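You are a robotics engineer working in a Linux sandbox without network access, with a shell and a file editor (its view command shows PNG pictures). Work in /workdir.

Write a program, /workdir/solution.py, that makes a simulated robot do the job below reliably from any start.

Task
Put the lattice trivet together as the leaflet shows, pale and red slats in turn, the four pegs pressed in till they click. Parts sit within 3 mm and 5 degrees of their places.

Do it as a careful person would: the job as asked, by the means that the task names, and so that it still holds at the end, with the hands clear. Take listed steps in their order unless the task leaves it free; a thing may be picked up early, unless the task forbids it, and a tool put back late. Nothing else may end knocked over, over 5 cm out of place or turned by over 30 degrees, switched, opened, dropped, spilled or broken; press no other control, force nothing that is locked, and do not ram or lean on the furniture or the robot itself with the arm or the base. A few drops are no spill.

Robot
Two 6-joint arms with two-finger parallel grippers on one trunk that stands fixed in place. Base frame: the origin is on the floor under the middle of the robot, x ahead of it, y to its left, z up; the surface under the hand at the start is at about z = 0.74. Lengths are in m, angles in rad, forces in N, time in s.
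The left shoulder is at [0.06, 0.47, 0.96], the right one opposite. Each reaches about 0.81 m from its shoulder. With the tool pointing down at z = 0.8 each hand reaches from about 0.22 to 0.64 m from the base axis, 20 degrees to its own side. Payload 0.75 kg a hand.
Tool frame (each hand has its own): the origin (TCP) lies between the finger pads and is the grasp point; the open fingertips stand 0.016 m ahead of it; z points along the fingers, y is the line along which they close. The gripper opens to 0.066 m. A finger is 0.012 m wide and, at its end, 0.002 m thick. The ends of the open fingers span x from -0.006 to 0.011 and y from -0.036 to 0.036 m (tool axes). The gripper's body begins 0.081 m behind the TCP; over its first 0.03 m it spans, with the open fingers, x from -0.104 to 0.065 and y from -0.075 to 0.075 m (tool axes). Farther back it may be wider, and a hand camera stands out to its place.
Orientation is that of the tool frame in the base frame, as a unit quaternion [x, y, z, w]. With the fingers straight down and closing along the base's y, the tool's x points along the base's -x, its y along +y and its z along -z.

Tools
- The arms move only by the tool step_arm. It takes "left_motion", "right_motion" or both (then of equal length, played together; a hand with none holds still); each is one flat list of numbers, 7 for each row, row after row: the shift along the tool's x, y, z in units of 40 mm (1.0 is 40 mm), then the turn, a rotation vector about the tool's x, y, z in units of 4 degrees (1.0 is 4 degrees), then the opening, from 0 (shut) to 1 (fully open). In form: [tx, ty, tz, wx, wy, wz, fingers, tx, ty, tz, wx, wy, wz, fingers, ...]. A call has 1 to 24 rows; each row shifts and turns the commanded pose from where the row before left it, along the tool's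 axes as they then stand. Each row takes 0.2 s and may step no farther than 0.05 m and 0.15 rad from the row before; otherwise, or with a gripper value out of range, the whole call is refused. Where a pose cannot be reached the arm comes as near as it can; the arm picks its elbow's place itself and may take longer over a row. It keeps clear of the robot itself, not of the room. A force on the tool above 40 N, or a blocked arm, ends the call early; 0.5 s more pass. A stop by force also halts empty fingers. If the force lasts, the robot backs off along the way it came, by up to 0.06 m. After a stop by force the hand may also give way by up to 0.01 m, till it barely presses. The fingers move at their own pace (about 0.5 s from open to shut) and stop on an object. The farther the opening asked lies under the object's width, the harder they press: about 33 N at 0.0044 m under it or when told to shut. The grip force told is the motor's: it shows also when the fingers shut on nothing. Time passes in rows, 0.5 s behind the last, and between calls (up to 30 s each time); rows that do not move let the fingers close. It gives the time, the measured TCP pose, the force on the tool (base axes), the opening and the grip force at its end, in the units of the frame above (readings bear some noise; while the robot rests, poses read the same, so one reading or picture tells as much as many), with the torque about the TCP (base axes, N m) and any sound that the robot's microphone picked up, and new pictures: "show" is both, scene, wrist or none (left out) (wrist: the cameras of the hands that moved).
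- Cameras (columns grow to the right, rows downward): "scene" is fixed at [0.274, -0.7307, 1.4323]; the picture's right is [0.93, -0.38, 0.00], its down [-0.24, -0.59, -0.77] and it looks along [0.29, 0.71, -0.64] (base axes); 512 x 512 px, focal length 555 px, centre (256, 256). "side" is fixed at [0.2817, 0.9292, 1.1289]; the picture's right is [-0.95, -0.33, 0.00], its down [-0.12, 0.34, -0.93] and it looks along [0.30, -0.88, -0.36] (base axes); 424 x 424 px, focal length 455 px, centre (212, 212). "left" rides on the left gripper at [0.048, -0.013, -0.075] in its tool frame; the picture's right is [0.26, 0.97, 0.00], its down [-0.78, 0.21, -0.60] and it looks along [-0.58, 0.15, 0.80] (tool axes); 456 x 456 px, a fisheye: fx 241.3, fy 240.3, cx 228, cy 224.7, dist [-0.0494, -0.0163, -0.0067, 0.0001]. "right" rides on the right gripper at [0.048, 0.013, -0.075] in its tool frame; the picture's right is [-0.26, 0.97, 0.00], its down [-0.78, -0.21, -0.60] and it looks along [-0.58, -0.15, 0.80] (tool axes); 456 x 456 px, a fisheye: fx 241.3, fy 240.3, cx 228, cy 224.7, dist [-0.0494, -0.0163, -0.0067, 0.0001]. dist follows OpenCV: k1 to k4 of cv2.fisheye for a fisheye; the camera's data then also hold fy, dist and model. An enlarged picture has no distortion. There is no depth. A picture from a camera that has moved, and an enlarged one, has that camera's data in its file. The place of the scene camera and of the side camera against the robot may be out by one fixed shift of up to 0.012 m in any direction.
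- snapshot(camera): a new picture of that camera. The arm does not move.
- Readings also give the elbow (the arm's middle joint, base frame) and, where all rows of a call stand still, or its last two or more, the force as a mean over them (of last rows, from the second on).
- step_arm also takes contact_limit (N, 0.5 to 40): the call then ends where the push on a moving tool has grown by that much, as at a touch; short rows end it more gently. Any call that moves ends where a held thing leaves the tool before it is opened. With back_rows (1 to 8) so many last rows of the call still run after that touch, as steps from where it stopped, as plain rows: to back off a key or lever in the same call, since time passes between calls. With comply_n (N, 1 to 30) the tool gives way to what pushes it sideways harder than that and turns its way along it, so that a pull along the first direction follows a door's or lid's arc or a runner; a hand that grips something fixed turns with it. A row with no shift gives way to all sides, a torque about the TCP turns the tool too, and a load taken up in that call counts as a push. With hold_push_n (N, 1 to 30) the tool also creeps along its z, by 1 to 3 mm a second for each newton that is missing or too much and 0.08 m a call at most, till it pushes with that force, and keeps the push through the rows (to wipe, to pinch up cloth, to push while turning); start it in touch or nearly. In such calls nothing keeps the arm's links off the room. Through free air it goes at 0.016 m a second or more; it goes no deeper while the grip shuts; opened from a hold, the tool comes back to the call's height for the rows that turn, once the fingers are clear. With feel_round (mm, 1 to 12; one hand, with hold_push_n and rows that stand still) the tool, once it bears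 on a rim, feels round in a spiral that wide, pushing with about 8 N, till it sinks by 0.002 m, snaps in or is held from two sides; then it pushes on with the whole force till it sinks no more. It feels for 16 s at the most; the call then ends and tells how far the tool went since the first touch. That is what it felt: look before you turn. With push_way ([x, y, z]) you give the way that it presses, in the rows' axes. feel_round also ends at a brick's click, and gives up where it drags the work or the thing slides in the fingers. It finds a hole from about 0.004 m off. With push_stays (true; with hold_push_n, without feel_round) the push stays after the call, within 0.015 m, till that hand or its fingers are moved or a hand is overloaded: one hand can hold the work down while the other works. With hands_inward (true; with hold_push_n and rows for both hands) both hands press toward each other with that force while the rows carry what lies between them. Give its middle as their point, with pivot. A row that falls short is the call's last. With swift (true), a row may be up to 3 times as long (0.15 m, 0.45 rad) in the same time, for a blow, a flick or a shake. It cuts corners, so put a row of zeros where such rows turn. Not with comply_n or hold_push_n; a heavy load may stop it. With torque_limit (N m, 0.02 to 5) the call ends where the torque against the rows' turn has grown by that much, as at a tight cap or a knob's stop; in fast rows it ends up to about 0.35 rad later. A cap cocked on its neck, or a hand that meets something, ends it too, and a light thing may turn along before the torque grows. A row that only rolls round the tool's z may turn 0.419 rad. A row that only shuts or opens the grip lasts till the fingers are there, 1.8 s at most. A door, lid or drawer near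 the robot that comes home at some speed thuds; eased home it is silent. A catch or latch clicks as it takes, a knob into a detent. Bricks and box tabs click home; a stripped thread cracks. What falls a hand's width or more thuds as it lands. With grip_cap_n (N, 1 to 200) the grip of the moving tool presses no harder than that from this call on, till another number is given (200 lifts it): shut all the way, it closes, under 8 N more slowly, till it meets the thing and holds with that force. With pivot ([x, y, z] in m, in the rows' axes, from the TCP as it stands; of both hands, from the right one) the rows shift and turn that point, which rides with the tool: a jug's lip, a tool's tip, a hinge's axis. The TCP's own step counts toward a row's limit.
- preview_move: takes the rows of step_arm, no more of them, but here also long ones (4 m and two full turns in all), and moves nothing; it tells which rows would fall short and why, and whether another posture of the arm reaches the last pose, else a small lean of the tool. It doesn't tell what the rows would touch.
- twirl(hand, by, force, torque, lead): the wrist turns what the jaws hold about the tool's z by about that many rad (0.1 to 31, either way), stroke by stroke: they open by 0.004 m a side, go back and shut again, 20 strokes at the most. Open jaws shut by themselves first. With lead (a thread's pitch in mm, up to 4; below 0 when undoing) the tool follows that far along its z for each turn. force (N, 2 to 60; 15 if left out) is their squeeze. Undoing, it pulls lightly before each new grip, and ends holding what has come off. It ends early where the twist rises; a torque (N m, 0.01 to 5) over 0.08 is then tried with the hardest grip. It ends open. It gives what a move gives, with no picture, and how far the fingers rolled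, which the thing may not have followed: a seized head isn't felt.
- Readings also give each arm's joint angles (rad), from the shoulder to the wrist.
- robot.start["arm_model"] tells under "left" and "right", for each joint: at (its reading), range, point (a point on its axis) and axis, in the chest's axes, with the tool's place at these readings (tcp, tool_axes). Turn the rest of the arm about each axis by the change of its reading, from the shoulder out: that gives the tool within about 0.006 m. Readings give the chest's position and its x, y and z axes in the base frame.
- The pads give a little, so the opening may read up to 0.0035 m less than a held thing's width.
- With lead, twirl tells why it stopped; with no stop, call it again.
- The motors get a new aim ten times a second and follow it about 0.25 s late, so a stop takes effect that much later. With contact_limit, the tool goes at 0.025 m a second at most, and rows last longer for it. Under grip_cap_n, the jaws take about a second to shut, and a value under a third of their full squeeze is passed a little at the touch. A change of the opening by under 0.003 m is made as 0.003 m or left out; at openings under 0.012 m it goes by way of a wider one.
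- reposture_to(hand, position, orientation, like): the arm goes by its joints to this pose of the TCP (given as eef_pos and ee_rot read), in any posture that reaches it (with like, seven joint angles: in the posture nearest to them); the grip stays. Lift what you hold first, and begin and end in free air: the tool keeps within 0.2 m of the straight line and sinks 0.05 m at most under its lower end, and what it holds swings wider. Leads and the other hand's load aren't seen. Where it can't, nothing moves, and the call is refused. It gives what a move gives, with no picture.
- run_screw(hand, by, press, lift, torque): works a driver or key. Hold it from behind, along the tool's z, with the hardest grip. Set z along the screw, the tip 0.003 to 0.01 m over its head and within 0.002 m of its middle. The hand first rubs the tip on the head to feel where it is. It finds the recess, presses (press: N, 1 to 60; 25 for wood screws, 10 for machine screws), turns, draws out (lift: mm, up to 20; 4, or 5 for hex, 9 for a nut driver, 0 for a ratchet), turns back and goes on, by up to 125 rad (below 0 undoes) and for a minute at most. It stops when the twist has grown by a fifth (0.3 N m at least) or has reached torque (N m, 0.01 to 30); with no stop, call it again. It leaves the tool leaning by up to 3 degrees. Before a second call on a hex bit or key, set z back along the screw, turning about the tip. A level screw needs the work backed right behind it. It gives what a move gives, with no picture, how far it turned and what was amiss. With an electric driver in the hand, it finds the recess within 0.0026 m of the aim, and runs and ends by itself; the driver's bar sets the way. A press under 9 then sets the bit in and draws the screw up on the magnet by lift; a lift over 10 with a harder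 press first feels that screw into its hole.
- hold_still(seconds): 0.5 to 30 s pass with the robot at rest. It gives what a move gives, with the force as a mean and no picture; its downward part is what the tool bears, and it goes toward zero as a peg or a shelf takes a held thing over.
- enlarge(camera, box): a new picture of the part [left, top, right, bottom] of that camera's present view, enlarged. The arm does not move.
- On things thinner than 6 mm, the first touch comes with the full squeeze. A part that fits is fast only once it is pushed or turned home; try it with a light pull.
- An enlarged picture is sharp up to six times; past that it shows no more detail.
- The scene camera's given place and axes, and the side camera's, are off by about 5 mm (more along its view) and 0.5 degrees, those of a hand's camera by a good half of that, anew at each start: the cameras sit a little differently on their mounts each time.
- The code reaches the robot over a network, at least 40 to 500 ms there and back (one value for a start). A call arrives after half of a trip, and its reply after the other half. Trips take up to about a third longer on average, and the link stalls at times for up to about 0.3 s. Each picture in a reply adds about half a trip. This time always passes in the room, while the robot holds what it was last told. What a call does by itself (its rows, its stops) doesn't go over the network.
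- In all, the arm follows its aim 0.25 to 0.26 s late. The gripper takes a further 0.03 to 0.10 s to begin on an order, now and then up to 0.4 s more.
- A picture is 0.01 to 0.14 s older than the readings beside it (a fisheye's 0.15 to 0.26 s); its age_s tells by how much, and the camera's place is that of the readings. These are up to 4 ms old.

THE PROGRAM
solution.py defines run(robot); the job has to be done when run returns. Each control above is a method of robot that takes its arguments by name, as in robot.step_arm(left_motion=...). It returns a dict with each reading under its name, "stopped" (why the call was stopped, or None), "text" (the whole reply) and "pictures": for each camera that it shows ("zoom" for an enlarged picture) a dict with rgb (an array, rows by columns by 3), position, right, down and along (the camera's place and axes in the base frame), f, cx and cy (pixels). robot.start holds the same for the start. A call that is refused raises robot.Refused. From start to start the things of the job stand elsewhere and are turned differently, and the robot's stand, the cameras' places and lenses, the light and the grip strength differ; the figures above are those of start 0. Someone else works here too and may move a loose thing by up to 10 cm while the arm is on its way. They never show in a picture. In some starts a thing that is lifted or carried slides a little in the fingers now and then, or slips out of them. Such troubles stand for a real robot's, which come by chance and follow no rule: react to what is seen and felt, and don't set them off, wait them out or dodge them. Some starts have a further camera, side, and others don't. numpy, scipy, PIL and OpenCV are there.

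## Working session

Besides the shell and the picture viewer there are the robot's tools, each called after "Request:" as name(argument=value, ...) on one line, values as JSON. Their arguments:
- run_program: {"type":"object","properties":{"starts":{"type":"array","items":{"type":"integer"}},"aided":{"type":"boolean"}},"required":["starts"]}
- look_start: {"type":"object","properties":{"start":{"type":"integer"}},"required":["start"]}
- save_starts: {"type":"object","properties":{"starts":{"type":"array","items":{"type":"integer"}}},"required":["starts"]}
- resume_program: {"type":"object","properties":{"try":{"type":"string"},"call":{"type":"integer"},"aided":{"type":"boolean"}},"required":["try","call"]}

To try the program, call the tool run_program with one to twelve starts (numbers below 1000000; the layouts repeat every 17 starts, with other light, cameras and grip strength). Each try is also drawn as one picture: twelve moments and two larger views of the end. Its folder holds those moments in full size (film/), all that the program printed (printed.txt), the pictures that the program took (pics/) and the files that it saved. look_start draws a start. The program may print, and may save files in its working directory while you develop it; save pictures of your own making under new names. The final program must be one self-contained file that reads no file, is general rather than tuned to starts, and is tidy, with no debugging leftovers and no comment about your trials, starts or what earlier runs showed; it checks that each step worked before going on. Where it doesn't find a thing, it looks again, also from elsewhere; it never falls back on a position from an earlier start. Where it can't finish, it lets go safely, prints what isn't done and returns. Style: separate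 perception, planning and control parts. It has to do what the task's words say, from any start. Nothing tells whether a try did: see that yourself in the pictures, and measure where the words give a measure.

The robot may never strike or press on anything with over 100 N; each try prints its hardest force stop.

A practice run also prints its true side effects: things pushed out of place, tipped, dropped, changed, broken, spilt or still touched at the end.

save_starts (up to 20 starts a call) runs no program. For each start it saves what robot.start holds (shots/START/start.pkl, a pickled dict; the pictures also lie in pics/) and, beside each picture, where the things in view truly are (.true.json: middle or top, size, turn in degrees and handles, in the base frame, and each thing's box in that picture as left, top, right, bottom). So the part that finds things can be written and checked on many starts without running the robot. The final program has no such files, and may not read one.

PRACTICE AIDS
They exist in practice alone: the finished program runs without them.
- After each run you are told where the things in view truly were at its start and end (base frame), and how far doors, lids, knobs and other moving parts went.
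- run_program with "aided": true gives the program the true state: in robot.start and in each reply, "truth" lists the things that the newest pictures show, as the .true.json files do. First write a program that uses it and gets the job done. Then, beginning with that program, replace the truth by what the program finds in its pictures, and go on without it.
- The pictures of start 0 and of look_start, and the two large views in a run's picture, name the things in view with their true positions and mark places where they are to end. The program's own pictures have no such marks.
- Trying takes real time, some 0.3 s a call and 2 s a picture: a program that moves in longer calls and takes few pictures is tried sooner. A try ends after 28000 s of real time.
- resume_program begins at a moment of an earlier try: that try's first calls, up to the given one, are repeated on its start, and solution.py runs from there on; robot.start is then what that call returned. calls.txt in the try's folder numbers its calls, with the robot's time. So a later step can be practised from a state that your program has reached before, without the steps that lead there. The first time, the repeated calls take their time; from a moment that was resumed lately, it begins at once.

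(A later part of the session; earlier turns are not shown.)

```bash
cd /workdir; cat src/p0_head.py src/p1_model.py
```

```text
"""Puts the lattice trivet together with two arms and their hand cameras.

The file has five parts: models (geometry, shapes, kinematics), perception,
planning, control, and the job that ties them together.
"""
import functools
import itertools

import cv2
import numpy as np
from scipy.optimize import least_squares
from scipy.spatial.transform import Rotation

MM = 0.001
DEG = np.pi / 180
X, Y, Z = np.eye(3)


class Trouble(Exception):
    """A step did not work out."""


# =============================================================================
# Models: geometry
# =============================================================================

def turn(vector):
    """Rotation matrices of rotation vectors."""
    vector = np.array(vector, float)
    return Rotation.from_rotvec(vector.reshape(-1, 3)).as_matrix().reshape(vector.shape + (3,))


def rotvec(rotation):
    """Rotation vectors of rotation matrices or poses."""
    matrix = np.array(rotation[..., :3, :3])
    return Rotation.from_matrix(matrix.reshape(-1, 3, 3)).as_rotvec().reshape(matrix.shape[:-1])


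def pose(rotation=np.eye(3), position=(0, 0, 0)):
    """Homogeneous matrices from rotations and positions."""
    rotation, position = np.asarray(rotation), np.asarray(position)
    out = np.zeros(np.broadcast_shapes(rotation.shape[:-2], position.shape[:-1]) + (4, 4))
    out[..., :3, :3], out[..., :3, 3], out[..., 3, 3] = rotation, position, 1
    return out


def shift(vector):
    return pose(position=vector)


def spin(axis, angle):
    return pose(turn(np.multiply.outer(angle, axis)))


def nudge(twist):
    """The pose of a six-vector: a rotation vector, then a shift."""
    return pose(turn(twist[..., :3]), twist[..., 3:])


def twist_of(step):
    return np.concatenate([rotvec(step), step[..., :3, 3]], -1)


def flat_pose(x, y, z, yaw):
    return pose(turn(np.multiply.outer(yaw, Z)), np.stack(np.broadcast_arrays(x, y, z), -1))


def yaw_of(where):
    return np.arctan2(where[..., 1, 0], where[..., 0, 0])


def inverse(where):
    back = np.swapaxes(where[..., :3, :3], -1, -2)
    return pose(back, -(back @ where[..., :3, 3:])[..., 0])


def apply(where, points):
    return points @ np.swapaxes(where[..., :3, :3], -1, -2) + where[..., None, :3, 3]


def between(start, end, share):
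    """Poses on the straight way from one pose to another."""
    share = np.asarray(share)[..., None]
    rotation = start[:3, :3] @ turn(share * rotvec(inverse(start) @ end))
    return pose(rotation, start[:3, 3] + share * (end[:3, 3] - start[:3, 3]))


def norm(vectors):
    return np.linalg.norm(vectors, axis=-1)


def unit(vectors):
    return vectors / np.maximum(norm(vectors), 1e-12)[..., None]


def wrap(angle, period=2 * np.pi):
    return (angle + period / 2) % period - period / 2


def combinations(*values):
    """Every combination of the given values, as one array for each of them."""
    return [grid.ravel() for grid in np.meshgrid(*values, indexing="ij")]


def box_points(box, spacing):
    """Points spread over the faces of a box, given by two opposite corners."""
    low, high = np.asarray(box, float)
    axes = [np.linspace(a, b, int(np.ceil((b - a) / spacing)) + 1) for a, b in zip(low, high)]
    points = np.stack(combinations(*axes), 1)
    return points[((points == low) | (points == high)).any(1)]


def box_distance(points, box):
    """Distance of points from a box, negative inside."""
    excess = np.maximum(box[0] - points, points - box[1])
    return norm(np.maximum(excess, 0)) + np.minimum(excess.max(-1), 0)


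def first_hit(eye, points, boxes):
    """Where the rays from eye through points first meet boxes; 1 is at the point."""
    ray = points - eye
    ray = np.where(np.abs(ray) < 1e-9, 1e-9, ray)[:, None]
    a, b = (boxes[:, 0] - eye) / ray, (boxes[:, 1] - eye) / ray
    near, far = np.minimum(a, b).max(-1), np.maximum(a, b).min(-1)
    return np.where((near < far) & (far > 0), near, np.inf).min(1)


# =============================================================================
# Models: the parts of the trivet
# =============================================================================

TABLE = 0.74
BOARD_THICKNESS = 0.010
FRAME_HEIGHT = 0.025
POCKET_DEPTH = 0.020
RUNNER_ROWS = np.array([-45, 0, 45]) * MM
SLAT_ROWS = np.array([-86, -43, 0, 43, 86]) * MM
HOLE_X, HOLE_Y = 0.130, 0.068
NOTCH_WIDTH = 0.013
CHAMFER = 0.0015


def line_edge(start, end, face, other_face, convex=True):
    """Samples of an edge: point, tangent, its faces' normals, convexity, length."""
    start, end = np.asarray(start, float), np.asarray(end, float)
    length = norm(end - start)
    count = max(3, int(length / 0.005))
    points = start + np.outer((np.arange(count) + 0.8) / (count + 0.6), end - start)
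    rest = np.r_[unit(end - start), face, other_face, convex, length / count]
    return np.c_[points, np.tile(rest, (count, 1))]


def round_edge(centre, radius, face, outward=1, count=16):
    """Samples of a cylinder's rim, or with outward 0 of a hole's."""
    spokes = turn(np.outer(np.arange(count) * 2 * np.pi / count, Z)) @ X
    return np.c_[centre + radius * spokes, np.cross(Z, spokes), np.tile(face, (count, 1)),
                 outward * spokes, np.ones(count), np.full(count, radius * 2 * np.pi / count)]


def prism_edges(outline, axis, depth, pocket=False):
    """Edges of a prism that reaches from its anticlockwise outline against axis."""
    ahead = np.roll(outline, -1, 0)
    normals = unit(np.cross(ahead - outline, axis)) * (-1 if pocket else 1)
    drop, edges = -depth * axis, []
    for i, (a, b) in enumerate(zip(outline, ahead)):
        if norm(b - a) > 2 * CHAMFER:
            edges.append(line_edge(a, b, axis, normals[i]))
            edges.append(line_edge(a + drop, b + drop, axis if pocket else -axis, normals[i], not pocket))
        edges.append(line_edge(a, a + drop, normals[i - 1], normals[i], normals[i - 1] @ (b - a) < 0))
    return edges


def rectangle(half_x, half_y, z):
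    return np.array([[-half_x, -half_y, z], [half_x, -half_y, z], [half_x, half_y, z], [-half_x, half_y, z]])


class Shape:
    """A part's solid as boxes and its edges as samples, z up as in the finished trivet."""

    def __init__(self, name, material, boxes, edges=(np.zeros((0, 14)),)):
        self.name, self.material = name, material
        self.boxes = np.sort(np.array(boxes, float), axis=1)
        self.bounds = np.array([self.boxes[:, 0].min(0), self.boxes[:, 1].max(0)])
        self.size = self.bounds[1] - self.bounds[0]
        self.edges = np.vstack(edges)
        self.symmetries = spin(Z, np.array([0, np.pi]))

    def points(self):
        return np.vstack([box_points(box, 0.013) for box in self.boxes])

    def edges_from(self, eye):
        """The edge samples for an eye at this place in the shape's frame."""
        return self.edges

    def covers(self, eye, points):
        """Whether the rays from eye through points meet the shape's material."""
        return np.isfinite(first_hit(eye, points, self.boxes))


class NotchedBar(Shape):
    """A runner (notches up, way 1) or a slat (notches down, way -1)."""

    def __init__(self, name, material, length, height, rows, depth, way):
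        half, top, side, c = length / 2, height / 2, 0.006, CHAMFER
        ends = np.r_[half, np.add.outer(rows[::-1], [NOTCH_WIDTH / 2, -NOTCH_WIDTH / 2]).ravel(), -half]
        profile = [(-half, -top), (half, -top)]
        boxes = [[[-half, -side, -top * way], [half, side, (top - depth) * way]]]
        for a, b in ends.reshape(-1, 2):
            profile += [(a, top - depth)] * bool(a < half)
            profile += [(a, top - c), (a - c, top), (b + c, top), (b, top - c)]
            profile += [(b, top - depth)] * bool(b > -half)
            boxes.append([[a, -side, -top * way], [b, side, top * way]])
        outline = np.array([(x, -side * way, z * way) for x, z in profile])
        super().__init__(name, material, boxes, prism_edges(outline, -Y * way, 2 * side))
        self.teeth = ends.reshape(-1, 2).mean(1)


class EndBar(Shape):
    def __init__(self):
        edges = prism_edges(rectangle(0.085, 0.014, 0.006), Z, 0.012)
        for x, way in itertools.product((-HOLE_Y, HOLE_Y), (-1, 1)):
            edges.append(round_edge([x, 0, 0.006 * way], 0.0047, Z * way, 0))
        super().__init__("end bar", "dark", [[[-0.085, -0.014, -0.006], [0.085, 0.014, 0.006]]], edges)
        self.symmetries = np.vstack([self.symmetries, self.symmetries @ spin(X, np.pi)])
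        self.teeth = np.linspace(-0.072, 0.072, 7)


class Peg(Shape):
    """A peg with its origin in the middle of its head and its shaft along -z; both ends are rounded."""

    HEAD, SHAFT, ROUNDING = 0.011, 0.026, 0.002

    def __init__(self):
        self.cylinders = [(0.009, -self.HEAD / 2, self.HEAD / 2), (0.004, -self.HEAD / 2 - self.SHAFT, -self.HEAD / 2)]
        boxes = [[[-r, -r, low], [r, r, high]] for r, low, high in self.cylinders]
        super().__init__("peg", "brass", boxes, [round_edge(-self.HEAD / 2 * Z, 0.009, -Z, count=32)])
        self.boxes = self.boxes * [0.7, 0.7, 1]
        self.tip = self.bounds[0, 2] * Z
        self.points = np.vstack([round_edge(z * Z, r, Z)[:, :3] for r, low, high in self.cylinders for z in (low, high)])
        self.symmetries = spin(Z, np.arange(24) * 15 * DEG)

    def edges_from(self, eye):
        edges, towards = [self.edges], unit(eye * [1, 1, 0])
        for (radius, low, high), end in zip(self.cylinders, (1, -1)):
            for side in np.outer((-radius, radius), np.cross(Z, towards)):
                ends = side + np.outer(np.linspace(low + 1.2 * MM, high - 1.2 * MM, 3 - end), Z)
                edges += [line_edge(a, b, towards, -towards) for a, b in zip(ends, ends[1:])]
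            rim = round_edge(((high if end > 0 else low) - end * self.ROUNDING) * Z, radius - self.ROUNDING, Z,
                             count=24 + 8 * end)
            sights = unit(eye - rim[:, :3])
            normals = unit(np.cross(rim[:, 3:6], sights))
            normals *= np.sign(normals @ (end * Z) + (normals * rim[:, 9:12]).sum(1))[:, None]
            outline = (normals @ (end * Z) > -0.1) & ((normals * rim[:, 9:12]).sum(1) > -0.1)
            edges.append(np.c_[rim[:, :3] + self.ROUNDING * normals, rim[:, 3:6], sights, -sights, rim[:, 12:]][outline])
        return np.vstack(edges)

    def covers(self, eye, points):
        ray, hit = points - eye, np.zeros(len(points), bool)
        nearest = -(ray[:, :2] @ eye[:2]) / np.maximum((ray[:, :2] ** 2).sum(1), 1e-12)
        for radius, low, high in self.cylinders:
            ends = (np.array([[low], [high]]) - eye[2]) / np.where(ray[:, 2] == 0, 1e-9, ray[:, 2])
            share = np.clip(nearest, ends.min(0), ends.max(0))
            hit |= norm(eye[:2] + share[:, None] * ray[:, :2]) < radius
        return hit


class Frame(Shape):
    """The frame with its origin in the middle of its top; its material is the grey floor."""

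    OUTER, INNER, SLOT_END, SLOT_HALF = (0.145, 0.085), (0.115, 0.075), 0.1367, 0.0066

    def __init__(self):
        (ox, oy), (ix, iy), end, low = self.OUTER, self.INNER, self.SLOT_END, -FRAME_HEIGHT
        steps = np.r_[-iy, np.add.outer(RUNNER_ROWS, [-self.SLOT_HALF, self.SLOT_HALF]).ravel(), iy]
        side = [(end if i % 2 else ix, y, 0) for i in range(7) for y in steps[i:i + 2]]
        pocket = np.vstack([side, np.multiply(side, [-1, -1, 0])])
        edges = prism_edges(rectangle(ox, oy, 0), Z, FRAME_HEIGHT) + prism_edges(pocket, Z, POCKET_DEPTH, True)
        edges = [edge[edge[:, 2] > low + MM] for edge in edges]
        boxes = [[[-ox, -oy, low], [ox, oy, -POCKET_DEPTH]]]
        for way in (-1, 1):
            boxes += [[[-ox, way * iy, low], [ox, way * oy, 0]], [[way * end, -oy, low], [way * ox, oy, 0]]]
            boxes += [[[way * ix, a, low], [way * ox, b, 0]] for a, b in steps.reshape(-1, 2)]
            edges += [round_edge([way * HOLE_X, y, 0], 0.0044, Z, 0) for y in (-HOLE_Y, HOLE_Y)]
        super().__init__("frame", "grey", boxes, edges)

    def covers(self, eye, points):
        floor = first_hit(eye, points, self.boxes[:1])
        return floor < first_hit(eye, points, self.boxes[1:] + np.array([[-1e-5], [1e-5]]))


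FRAME = Frame()
RUNNER = NotchedBar("runner", "dark", 0.272, 0.020, SLAT_ROWS, 0.010, 1)
PALE_SLAT = NotchedBar("pale slat", "pale", 0.146, 0.026, RUNNER_ROWS, 0.007, -1)
RED_SLAT = NotchedBar("red slat", "red", 0.146, 0.026, RUNNER_ROWS, 0.007, -1)
END_BAR = EndBar()
PEG = Peg()

# The leaflet's steps in order: a shape and its place in the frame's frame.
STEPS = (
    [(RUNNER, flat_pose(0, y, -0.010, 0)) for y in RUNNER_ROWS]
    + [(PALE_SLAT, flat_pose(x, 0, -0.004, np.pi / 2)) for x in SLAT_ROWS[::2]]
    + [(RED_SLAT, flat_pose(x, 0, -0.004, np.pi / 2)) for x in SLAT_ROWS[1::2]]
    + [(END_BAR, flat_pose(x, 0, 0.006, np.pi / 2)) for x in (-HOLE_X, HOLE_X)]
    + [(PEG, flat_pose(x, y, 0.0175, 0)) for x in (-HOLE_X, HOLE_X) for y in (-HOLE_Y, HOLE_Y)]
)
GROUPS = [[0, 1, 2], [3, 4, 5], [6, 7], [8, 9], [10, 11, 12, 13]]
KINDS = (RUNNER, RED_SLAT, END_BAR, PALE_SLAT, PEG)


@functools.lru_cache(None)
def assembly(steps):
    """The frame with the parts of these steps in their places, as one shape."""
    members = [(FRAME, pose())] + [STEPS[step] for step in steps]
    edges = [np.c_[apply(place, shape.edges[:, :3]),
                   (shape.edges[:, 3:12].reshape(-1, 3) @ place[:3, :3].T).reshape(-1, 9), shape.edges[:, 12:]]
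             for shape, place in members]
    return Shape("trivet", "grey", np.vstack([apply(place, shape.boxes) for shape, place in members]), edges)


class Thing:
    """A shape at a pose, and how well the pictures bear that out."""

    evidence = match = seen = 0.0
    inspected = False

    def __init__(self, shape, where, score=1.0):
        self.shape, self.pose, self.score = shape, where, score

    @property
    def position(self):
        return self.pose[:3, 3]

    @property
    def points(self):
        return apply(self.pose, self.shape.points)

    @property
    def extent(self):
        """Opposite corners of the level box around it."""
        corners = apply(self.pose, np.stack(combinations(*self.shape.bounds.T), 1))
        return np.array([corners.min(0), corners.max(0)])


def block(name, x, y, z, holes=()):
    """A plain box with its origin in the middle of its foot, and holes along its top."""
    edges = prism_edges(rectangle(x / 2, y / 2, z), Z, z) + [round_edge([at, 0, z], 0.0046, Z, 0) for at in holes]
    return Shape(name, "wood", [[[-x / 2, -y / 2, 0], [x / 2, y / 2, z]]], edges)


def ground(points, things):
    """The height of what lies under points: the table, or one of these level things."""
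    heights = np.full(points.shape[:-1], TABLE)
    for thing in things:
        near = ((points[..., :2] > thing.extent[0, :2]) & (points[..., :2] < thing.extent[1, :2])).all(-1)
        local = apply(inverse(thing.pose), points[near])[:, None, :2]
        low, high = np.moveaxis(thing.shape.boxes, 1, 0)
        over = ((local > low[:, :2]) & (local < high[:, :2])).all(-1)
        heights[near] = np.maximum(heights[near], (over * (thing.position[2] + high[:, 2])).max(1))
    return heights


class Scene:
    """What is known of the table; the fitted parts are kept by step, in the frame's frame."""

    def __init__(self):
        self.table = self.frame = None
        self.loose, self.fitted = [], {}
        self.fixtures = [Thing(block("unexplored", 0.3, 0.7, 0.28), shift([0.84, 0, TABLE]))]

    def parts(self):
        return self.loose + [Thing(part.shape, self.frame.pose @ part.pose) for part in self.fitted.values()]

    def missing(self, shape):
        """How many parts of a shape are neither fitted nor known to lie somewhere."""
        return sum(wanted is shape for wanted, _ in STEPS) - sum(part.shape is shape for part in self.parts())

    def things(self, without=None, fitted=True):
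        things = self.fixtures + [self.frame] * bool(self.frame) + (self.parts() if fitted else self.loose)
        return [thing for thing in things if thing is not without]


# =============================================================================
# Models: the arms
# =============================================================================

UPPER_ARM = np.array([0.05955, 0, 0.3])
FOREARM = 0.3
HAND = 0.1997
JOINT_LOW = np.array([-1.6, -1.6, 0.15, -2.2, 0.12, -2.85])
JOINT_HIGH = np.array([1.6, 1.18, 2.9, 2.2, 2.1, 2.85])
FULL_OPENING = 0.066
FINGERTIP = np.array([0.0025, 0, 0.016])
FINGERTIP_HALF_WIDTH = 0.005

# Cross sections of a finger: z, least and greatest x, inner and outer y from its pad.
FINGER = np.array([[16, -2.4, 7.4, 0, 2.6], [-20, -16, 14, 3, 18.5], [-32, -22, 16, 4.5, 22],
                   [-40, -26, 25, 5, 24], [-48, -28, 27, 5.5, 25], [-75, -21, 20, 6.5, 25]]) * MM


def finger_corners(gap, heights):
    """Corners of both fingers' cross sections, by finger, height and corner."""
    z, low, high, inner, outer = [np.interp(-heights, -FINGER[:, 0], column) for column in FINGER.T]
    corners = np.array([[x, gap / 2 + y, z] for x in (low, high) for y in (inner, outer)]).transpose(2, 0, 1)
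    return np.array([corners, corners * [1, -1, 1]])


class Hand(Shape):
    """The gripper at a gap, in the tool frame, with the room that its points should keep."""

    BODY = np.array([[[-22, -75, -100], [22, 75, -70]], [[-35, -30, -200], [35, 30, -90]],
                     [[38, -24, -86], [61, 24, -66]], [[-108, -23, -136], [-66, 23, -95]]]) * MM

    def __init__(self, gap):
        corners = finger_corners(gap, np.array([16, 12, 8, 3, -3, -11, -20, -32, -42, -55, -70]) * MM)
        slices = np.concatenate([corners[:, :-1], corners[:, 1:]], 2).reshape(-1, 8, 3)
        super().__init__("hand", "dark", np.vstack([np.stack([slices.min(1), slices.max(1)], 1), self.BODY]))
        middles = (corners[:, :, :2] + corners[:, :, 2:]) / 2
        self.points = np.vstack([corners.reshape(-1, 3), middles.reshape(-1, 3)]
                                + [box_points(box, 0.03) for box in self.BODY])
        self.margins = 0.04 * norm(self.points * [1, 0.5, 1] - FINGERTIP)


class Fingertips(Shape):
    """The outlines of both fingertips at a gap, about the place of the camera that sees them."""

    RIDGES = np.array([[[7.4, 2.6, 16], [12.4, 14.1, -10]], [[7.4, -0.3, 16], [-2.3, -0.3, 16]],
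                       [[-2.3, -0.3, 16], [-11.5, 2.1, -10]]]) * MM

    def __init__(self, gap, camera):
        ridges = [(ridge + Y * gap / 2) * [1, way, 1] - camera for way in (1, -1) for ridge in self.RIDGES]
        edges = [line_edge(*np.linspace(a, b, 3)[i:i + 2], X, -X) for a, b in ridges for i in (0, 1)]
        super().__init__("fingertips", "dark", [[[0, 0, -1], [MM, MM, -0.9]]], edges)
        self.corners = [np.vstack(ridges[:3]), np.vstack(ridges[3:])]

    def covers(self, eye, points):
        def flat(places):
            return np.float32((places - eye)[:, :2] / (places - eye)[:, 2:])
        hulls = [cv2.convexHull(flat(corners)) for corners in self.corners]
        return np.array([any(cv2.pointPolygonTest(hull, spot.tolist(), False) > 0 for hull in hulls)
                         for spot in flat(points)])


class Kinematics:
    """Joint readings and tool poses of one arm, with corrections of its joints, base and hand."""

    def __init__(self, side, corrections=np.zeros(18)):
        self.sign = -1 if side == "left" else 1
        self.shoulder = np.array([0.06, -0.47 * self.sign, 0.96])
        self.offsets = corrections[:6]
        self.base = shift(self.shoulder) @ nudge(corrections[6:12])
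        self.hand = shift(HAND * Z) @ nudge(corrections[12:])

    def links(self, joints):
        """Poses of the elbow, the wrist and the tool."""
        q = np.moveaxis(joints + self.offsets, -1, 0)
        elbow = self.base @ spin(Z, self.sign * q[0]) @ spin(Y, q[1]) @ shift(UPPER_ARM)
        wrist = elbow @ spin(Y, q[2]) @ shift(FOREARM * Z)
        return elbow, wrist, wrist @ spin(Z, self.sign * q[3]) @ spin(Y, q[4]) @ spin(Z, self.sign * q[5]) @ self.hand

    def tool(self, joints):
        return self.links(joints)[2]

    def joints(self, tool):
        wrist = inverse(self.base) @ tool @ inverse(self.hand)
        x, y, z = np.moveaxis(wrist[..., :3, 3], -1, 0)
        upper, skew = norm(UPPER_ARM), np.arctan2(UPPER_ARM[0], UPPER_ARM[2])
        bend = np.arccos(np.clip((x * x + y * y + z * z - upper ** 2 - FOREARM ** 2) / (2 * upper * FOREARM), -1, 1))
        waist = np.arctan2(y, x)
        shoulder = (np.arctan2(np.hypot(x, y), z) - skew
                    - np.arctan2(FOREARM * np.sin(bend), upper + FOREARM * np.cos(bend)))
        rest = inverse(spin(Z, waist) @ spin(Y, shoulder + bend + skew)) @ wrist
        return np.stack([self.sign * waist, shoulder, bend + skew,
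                         self.sign * np.arctan2(rest[..., 1, 2], rest[..., 0, 2]),
                         np.arccos(np.clip(rest[..., 2, 2], -1, 1)),
                         self.sign * np.arctan2(rest[..., 2, 1], -rest[..., 2, 0])], -1) - self.offsets

    def stretch(self, tool):
        """Distance from the shoulder to the wrist."""
        return norm((tool @ inverse(self.hand))[..., :3, 3] - self.base[:3, 3])

    def reaches(self, tool, limit):
        """Whether tool poses lie within this stretch and the joints' ranges."""
        near = self.stretch(tool) < limit
        joints = self.joints(tool[near])
        near[near] = ((joints > JOINT_LOW) & (joints < JOINT_HIGH)).all(-1)
        return near

    def shoulder_load(self, joints):
        """Torque of the arm's weight at the shoulder."""
        elbow, wrist, tool = [norm(link[..., :2, 3] - self.shoulder[:2]) for link in self.links(joints)]
        return 8.8 * elbow + 7.0 * wrist + 3.8 * tool
```

```bash
cd /workdir; cat src/p2_picture.py
```

```text
# =============================================================================
# Perception: pictures
# =============================================================================

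def camera_pose(data):
    axes = np.array([data["right"], data["down"], data["along"]]).T
    return pose(Rotation.from_matrix(axes).as_matrix(), data["position"])


class Lens:
    """Maps between points in a camera's frame and its pixels."""

    def __init__(self, data):
        self.size = data["rgb"].shape[0]
        self.focal = np.array([data["f"], data.get("fy", data["f"])])
        self.centre = np.array([data["cx"], data["cy"]])
        self.distortion = np.r_[1, data["dist"]] if data.get("model") == "fisheye" else None

    def project(self, points):
        if self.distortion is None:
            scale = 1 / np.maximum(points[..., 2], 1e-4)
        else:
            radius = norm(points[..., :2]) + 1e-12
            angle = np.minimum(np.arctan2(radius, points[..., 2]), 1.3)
            scale = angle * np.polyval(self.distortion[::-1], angle ** 2) / radius
        return points[..., :2] * scale[..., None] * self.focal + self.centre

    def open_pixels(self, mount, gap, margin):
        """The pixels that show more than the fingers and the rim of the lens."""
        mask = np.zeros((self.size, self.size), np.uint8)
        if self.distortion is None:
            mask[:] = 1
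        else:
            cv2.circle(mask, tuple(int(c) for c in self.centre), int(0.97 * self.focal[0]), 1, -1)
            mask[int(self.centre[1] + 0.7 * self.focal[1]):] = 0
        heights = np.sort(np.r_[FINGER[:, 0], -0.005, -0.06])
        corners = apply(inverse(mount), finger_corners(gap, heights).reshape(-1, 3)).reshape(2, -1, 4, 3)
        for finger in corners:
            for a, b in zip(finger, finger[1:]):
                ends = np.vstack([a, b])
                pixels = self.project((ends[:, None] + ends[None]).reshape(-1, 3) / 2)
                cv2.fillConvexPoly(mask, cv2.convexHull(np.clip(pixels, -5000, 5000).astype(np.int32)), 0)
        mask[[0, -1]] = mask[:, [0, -1]] = 0
        return cv2.distanceTransform(mask, cv2.DIST_L2, 3) > margin


def sample(image, pixels, interpolation=cv2.INTER_LINEAR):
    """An image's values at pixel positions; zero outside of it."""
    pixels = np.asarray(pixels - 0.5, np.float32)
    return cv2.remap(image, pixels if pixels.ndim == 3 else pixels[None], None, interpolation).reshape(
        pixels.shape[:-1] + image.shape[2:])


# How much a pixel looks like each material, as weights of its log red, green and blue.
CUES = {
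    "grey": (-1.0, 0.0, 1.0),
    "dark": (0.8, -1.9, 0.75),
    "red": (1.0, -1.6, 0.5),
    "pale": (-1.7, 1.0, 0.95),
    "brass": (0.3, 0.7, -1.3),
    "wood": (-0.3, 1.3, -1.0),
}


class Picture:
    """A hand camera's picture. Its pose follows the arm's latest calibration."""

    def __init__(self, arm, data, calibrated=True):
        self.arm, self.joints, self.lens = arm, arm.joints, Lens(data)
        self.data, self.rgb = data, data["rgb"]
        self.light = cv2.GaussianBlur((self.rgb.astype(np.float32) / 255) ** 2.2, (0, 0), 0.7)
        self.log = np.log(cv2.GaussianBlur(self.rgb.astype(np.float32), (0, 0), 0.7) + 12)
        margin = self.lens.focal[0] * (0.017 if calibrated else 0.06)
        self.usable = self.lens.open_pixels(arm.mount, arm.gap, margin).astype(np.uint8)
        self.cues = {material: cue_of(self.log, material) for material in CUES}

    @property
    def pose(self):
        return self.arm.kinematics.tool(self.joints) @ self.arm.mount

    def edginess(self):
        """How strong an edge runs near each pixel, for eight directions of its normal."""
        down, right = np.gradient(self.log, axis=(0, 1))
        maps = []
        for angle in np.arange(8) * np.pi / 8:
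            slope = norm(right * np.float32(np.cos(angle)) + down * np.float32(np.sin(angle))) * self.usable
            slope = cv2.dilate(slope / (slope + 0.08), np.ones((3, 3)))
            maps.append(cv2.GaussianBlur(slope, (0, 0), 1) - 0.5 * cv2.GaussianBlur(slope, (0, 0), 6))
        return np.array(maps)

    def pixels(self, points):
        return self.lens.project(apply(inverse(self.pose), points))

    def shows(self, points):
        return sample(self.usable, self.pixels(points), cv2.INTER_NEAREST) > 0


# =============================================================================
# Perception: fitting a shape's edges
# =============================================================================

class EdgeSamples:
    """The edges of a shape that a picture should show, and where it does show them."""

    def __init__(self, picture, shape, where, around):
        self.picture, self.shape, self.material = picture, shape, shape.material
        self.to_camera = inverse(picture.pose) @ where
        self.eye = eye = inverse(self.to_camera)[:3, 3]
        edges = shape.edges_from(eye)
        facing = [((eye - edges[:, :3]) * edges[:, i:i + 3]).sum(1) >= 0 for i in (6, 9)]
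        edges = edges[np.where(edges[:, 12] > 0, facing[0] | facing[1], facing[0] & facing[1])]
        edges = edges[first_hit(eye, edges[:, :3], shape.boxes + np.array([[3e-4], [-3e-4]])) > 1]
        self.whole_length = edges[:, 13].sum()
        seen = picture.shows(apply(where, edges[:, :3])) if len(edges) else np.zeros(0, bool)
        for other in around:
            to_other = inverse(other.pose) @ where
            grown = other.shape.boxes + np.array([[-4e-4], [4e-4]])
            seen &= first_hit(apply(to_other, eye[None])[0], apply(to_other, edges[:, :3]), grown) > 1
        self.points, tangents, self.lengths = edges[seen, :3], edges[seen, 3:6], edges[seen, 13]
        self.spans = self.project(self.points[:, None] + np.outer(self.lengths, (-0.9, 0.9))[..., None] * tangents[:, None])
        across = np.cross(tangents, unit(eye - self.points))
        self.lengths = self.lengths * norm(across)
        self.across = across = unit(across)
        self.pixels = self.project(self.points)
        along = unit(self.project(self.points + 1e-4 * tangents) - self.pixels)
        moved = (self.project(self.points + 1e-4 * across) - self.pixels) / 1e-4
        normals = moved - along * (moved * along).sum(1)[:, None]
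        self.normals, self.scales = unit(normals), norm(normals)
        self.jacobian = np.c_[np.cross(self.points, across), across] * self.scales[:, None]
        sides = [shape.covers(eye, self.points + way * 8e-4 * across) for way in (1, -1)]
        self.polarity = sides[0].astype(int) - sides[1]

    def project(self, points):
        return self.picture.lens.project(apply(self.to_camera, points))

    def slope(self, lines):
        light = sample(self.picture.light, lines)
        return 0.4 * norm(np.gradient(light, axis=1) / (light.mean(1, keepdims=True) + 0.01))

    def search(self, width, by_material):
        """Offset and strength of the picture's edge near each sample."""
        step = max(0.5, width / 5)
        offsets = np.arange(-int(3 * width / step) - 3, int(3 * width / step) + 4) * step
        lines = self.pixels[:, None] + offsets[None, :, None] * self.normals[:, None]
        if by_material:
            slope = np.gradient(sample(self.picture.cues[self.material], lines), axis=1)
            slope = np.maximum(slope * self.polarity[:, None], 0)
        else:
            slope = self.slope(lines)
        slope = slope / step * sample(self.picture.usable, lines, cv2.INTER_NEAREST)
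        weights = (slope * np.exp(-0.25 * (offsets / width) ** 2)) ** 4
        return (weights @ offsets) / (weights.sum(1) + 1e-30), weights.max(1) ** 0.25

    def contrast(self):
        """How much more the shape's side of each sample looks like its material."""
        steps = np.array([-2.2, 2.2])[None, :, None] * self.normals[:, None]
        cue = sample(self.picture.cues[self.material], self.pixels[:, None] + steps)
        return (cue[:, 1] - cue[:, 0]) * self.polarity

    def purity(self):
        """How free the shape's side of each sample is of edges that aren't the shape's own."""
        foreign = self.picture.usable.copy()
        cv2.polylines(foreign, np.round(self.spans - 0.5).astype(np.int32), False, 0, 5)
        inside = self.points[:, None] + np.outer(self.polarity, np.linspace(0, 0.009, 28))[..., None] * self.across[:, None]
        covered = self.shape.covers(self.eye, inside.reshape(-1, 3)).reshape(inside.shape[:2])
        pixels = self.project(inside)
        slope = self.slope(pixels) / np.maximum(norm(np.gradient(pixels, axis=1)), 0.3)
        strays = (slope * covered * sample(foreign, pixels, cv2.INTER_NEAREST)).max(1)
        return 1 / (1 + (strays / 0.06) ** 4 * (self.shape is not PEG))

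    def directions(self):
        """Which of eight directions each sample's normal has, and weights that favour the rare ones."""
        directions = np.round(np.arctan2(*self.normals.T[::-1]) * 8 / np.pi).astype(int) % 8
        return directions, np.bincount(directions)[directions] ** -0.5


def likely_poses(picture, guess, poses, count, around=()):
    """Those of many poses near a guess whose edges agree best with a picture, and differ."""
    edges = EdgeSamples(picture, guess.shape, guess.pose, around)
    some = np.s_[::1 + len(edges.points) // 200]
    pixels = picture.lens.project(apply(inverse(picture.pose) @ poses, edges.points[some]))
    columns, rows = np.moveaxis(np.clip(pixels, 0, picture.lens.size - 1).astype(int), -1, 0)
    directions, weights = [values[some] for values in edges.directions()]
    scores, chosen = picture.edginess[directions, rows, columns] @ weights, []
    while len(chosen) < count and len(weights):
        best = np.argmax(scores)
        chosen.append(poses[best])
        scores[norm(pixels - pixels[best]).max(1) < 5] = -np.inf
    return chosen


def widths_from(pixels):
    """Ever narrower search widths for a first guess that may be this far off."""
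    return list(np.geomspace(max(pixels, 2), 1.7, int(4 * np.log(max(pixels, 2) / 1.7)) + 2)) + [1.4, 1.2, 1.2]


def fit_edges(pictures, guess, pixels, spread, around=(), axes=np.eye(3), by_material=True):
    """Fits a thing to pictures; spread is the guess's doubt in turn and shift along axes."""
    shape, where = guess.shape, guess.pose
    into_axes = np.kron(np.eye(2), axes.T @ where[:3, :3]) / np.asarray(spread)[:, None]
    prior = into_axes.T @ into_axes
    for width in widths_from(pixels):
        information, pull = prior.copy(), prior @ twist_of(inverse(where) @ guess.pose)
        found = []
        for picture in pictures:
            edges = EdgeSamples(picture, shape, where, around)
            if len(edges.points) > 5:
                offsets, strengths = edges.search(width, by_material and width > 1.5)
                found.append((edges, offsets, np.minimum(strengths / 0.05, 1)))
        if not found:
            return Thing(shape, guess.pose, 0)
        jacobian = np.vstack([edges.jacobian for edges, _, _ in found])
        offsets, strengths = [np.concatenate([item[i] for item in found]) for i in (1, 2)]
        step = np.zeros(6)
        for robustness in (1.5, 0.6, 0.35):
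            misses = offsets - jacobian @ step
            weighted = jacobian.T * strengths / (1 + (misses / (robustness * width)) ** 2) / (0.8 * width) ** 2
            step = np.linalg.solve(information + weighted @ jacobian, pull + weighted @ offsets)
        where = where @ nudge(step)
    matches = strengths * np.exp(-(misses / 0.8) ** 2)
    lengths = np.concatenate([edges.lengths for edges, _, _ in found])
    outline = np.concatenate([edges.polarity != 0 for edges, _, _ in found]) * lengths
    contrast = np.concatenate([np.clip(edges.contrast() / 0.12, 0, 1) for edges, _, _ in found])
    thing = Thing(shape, where, outline @ (np.sqrt(matches) * contrast) / (outline.sum() + 1e-9))
    thing.evidence = lengths @ (matches - 0.35)
    weights = np.concatenate([edges.directions()[1] for edges, _, _ in found])
    thing.match = weights @ (matches * np.concatenate([edges.purity() for edges, _, _ in found])) / weights.sum()
    thing.seen = max(edges.lengths.sum() / edges.whole_length for edges, _, _ in found)
    thing.information = weighted @ jacobian
    return thing


# =============================================================================
# Perception: finding things on the table
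# =============================================================================

SURE_MATCH = 0.5
MAP_CORNER, MAP_CELL, MAP_SHAPE = np.array([0.10, -0.70]), 0.002, (400, 700)


def map_points(heights):
    rows, columns = np.indices(MAP_SHAPE) * MAP_CELL
    return np.dstack([rows + MAP_CORNER[0], columns + MAP_CORNER[1], np.broadcast_to(heights, MAP_SHAPE)])


def from_above(pictures, heights):
    """The pictures' log colours at these heights over the map, less their median, and where they hold."""
    points, total, count = map_points(heights), 0, 0
    for picture in pictures:
        pixels, steepness = picture.pixels(points), unit(picture.pose[:3, 3] - points)[..., 2]
        weights = sample(picture.usable, pixels, cv2.INTER_NEAREST) * np.maximum(steepness - 0.45, 0) ** 2
        colours = sample(picture.log, pixels)
        if weights.any():
            colours -= np.median(colours[weights > 0][::9], 0)
        total, count = total + colours * weights[..., None], count + weights
    return np.float32(total / (count[..., None] + 1e-9)), np.float32(count > 0.005)


def cue_of(colours, material):
    return colours @ np.float32(CUES[material])


def stencil(rectangles, border, yaw, reach):
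    """Kernels for an outline of rectangles (middle x, half length, half width): its rim, and its border on each side."""
    rows, columns = (np.indices((2 * reach + 1,) * 2) - reach) * MAP_CELL
    local = np.dstack([rows, columns]) @ turn(yaw * Z)[:2, :2]
    inside = np.array([np.subtract(halves, np.abs(local - (x, 0))) for x, *halves in rectangles])
    core, whole, grown = [np.clip((inside + more * border) / MAP_CELL + 0.5, 0, 1).prod(-1).max(0) for more in (-2, 0, 1)]
    kernels = [whole - core, (grown - whole) * (local[..., 1] > 0), (grown - whole) * (local[..., 1] < 0)]
    return [np.float32(kernel / kernel.sum()) for kernel in kernels]


def peaks(scores, least, count, apart):
    """The cells of the best scores that lie apart from each other."""
    best = (scores > least) & (scores == cv2.dilate(scores, np.ones((2 * int(apart / MAP_CELL) + 1,) * 2)))
    return sorted(map(tuple, np.argwhere(best)), key=lambda cell: -scores[cell])[:count]


def find_outline(cue, holds, rectangles, border, yaws, least, count, apart):
    """Places (x, y, yaw) where an outline made of rectangles stands out from its border on the map."""
    reach = int(max(np.hypot(abs(x) + a + border, b + border) for x, a, b in rectangles) / MAP_CELL) + 1
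    rows, columns = np.nonzero(holds)
    if not len(rows):
        return []
    window = np.s_[rows.min():rows.max() + 1, columns.min():columns.max() + 1]
    layers = np.dstack([cue * holds, holds])[window]
    scores = []
    for yaw in yaws:
        totals = np.array([cv2.filter2D(layers, -1, kernel, borderType=cv2.BORDER_CONSTANT)
                           for kernel in stencil(rectangles, border, yaw, reach)])
        (rim, left, right), shares = totals[..., 0] / np.maximum(totals[..., 1], 0.05), totals[..., 1]
        beside = (left * shares[1] + right * shares[2]) / np.maximum(shares[1] + shares[2], 0.05)
        uneven = 0.4 * np.abs(left - right) * np.minimum(shares[1], shares[2])
        scores.append((rim - beside - uneven) * np.clip(1.4 * np.minimum(shares[0], shares[1:].mean(0)) - 0.3, 0, 1))
    corner = MAP_CORNER + np.array([rows.min(), columns.min()]) * MAP_CELL
    return [(*(corner + np.array(cell) * MAP_CELL), yaws[np.argmax([score[cell] for score in scores])])
            for cell in peaks(np.max(scores, 0), least, count, apart)]


def find_frame(picture, heading, steps):
    """The frame with the parts of these steps, anywhere in one picture and the way round nearer to heading; or None."""
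    colours, holds = from_above([picture], TABLE + 0.012)
    found = []
    for x, y, yaw in find_outline(cue_of(colours, "grey"), holds, [(0, *FRAME.INNER)], 0.016,
                                  np.arange(30) * 6 * DEG, 0.03, 3, 0.04):
        frame = Thing(FRAME, flat_pose(x, y, TABLE + FRAME_HEIGHT, heading + wrap(yaw - heading, np.pi)))
        for pixels in (14, 4):
            if steps:
                frame = track_trivet(picture, frame.pose, steps)
            else:
                frame = fit_edges([picture], frame, pixels, (0.06,) * 3 + (0.02,) * 3)
        if frame.seen > 0.3 and (frame.match > SURE_MATCH if steps else frame.score > 0.6):
            found.append(frame)
    return max(found, key=lambda frame: frame.evidence, default=None)


def fit_resting(picture, guess, around):
    """Fits a thing that is taken to rest as the guess does."""
    tilt = 0.04 if guess.shape is PEG else 0.01
    return fit_edges([picture], guess, 20, (tilt, tilt, 0.15, 0.015, 0.015, 0.0015), around)


def fit_seated(pictures, shape, place, around):
    """Fits a part that should lie in a place, but may stand proud of it at either end."""
    pitch = 0.009 / shape.size[0] * (shape is not PEG)
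    starts = [place @ shift(rise * Z) @ spin(Y, way * pitch) for rise, way in ((0, 0), (0.0045, 1), (0.0045, -1), (0.009, 0))]
    fits = [fit_edges(pictures, Thing(shape, start), 4, (0.02,) * 3 + (0.003,) * 3, around, by_material=False)
            for start in starts]
    return max(fits, key=lambda fit: fit.match + 0.05 * (fit is fits[0]))


HELD_SPREAD = (0.015, 0.1, 0.015, 0.004, 0.0005, 0.003)


def fit_held(picture, guess):
    """Fits a thing that lies flat between the pads of the picture's hand, and may have slid."""
    tool, grid = picture.arm.tool, np.arange(-5, 6) * 0.0016
    x, z, pitch = combinations(grid, grid[1:-1], np.arange(-14, 15) * (0.06 if guess.shape is PEG else 0.016))
    pad = tool @ shift(FINGERTIP - 0.006 * Z)
    poses = pad @ flat_pose(x, 0, z, 0) @ spin(Y, pitch) @ inverse(pad) @ guess.pose
    fits = [fit_edges([picture], Thing(guess.shape, where), 2.5, HELD_SPREAD, (), tool[:3, :3], False)
            for where in [guess.pose] + likely_poses(picture, guess, poses, 4)]
    return max(fits, key=lambda fit: fit.match + 0.05 * (fit is fits[0]))


def fit_held_closely(close_up, guesses):
    """Refines guesses of a held thing in an enlarged picture."""
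    axes = close_up.arm.tool[:3, :3]
    fits = [fit_edges([close_up], guess, pixels, HELD_SPREAD, (), axes, False) for guess in guesses for pixels in (4, 9)]
    return max(fits, key=lambda fit: fit.match)


def track_trivet(picture, where, steps, around=()):
    """Fits the frame, with the parts of these steps in it, near where it was."""
    guess, grid = Thing(assembly(tuple(sorted(steps))), where), np.arange(-6, 7) * 0.002
    x, y, yaw = combinations(grid, grid, np.arange(-4, 5) * 0.014)
    spread = (0.004, 0.004, 0.02, 0.003, 0.003, 0.0015)
    fits = [fit_edges([picture], Thing(guess.shape, start), 3, spread, around, by_material=False)
            for start in likely_poses(picture, guess, where @ flat_pose(x, y, 0, yaw), 2, around)]
    return max(fits, key=lambda fit: fit.match, default=guess)
```

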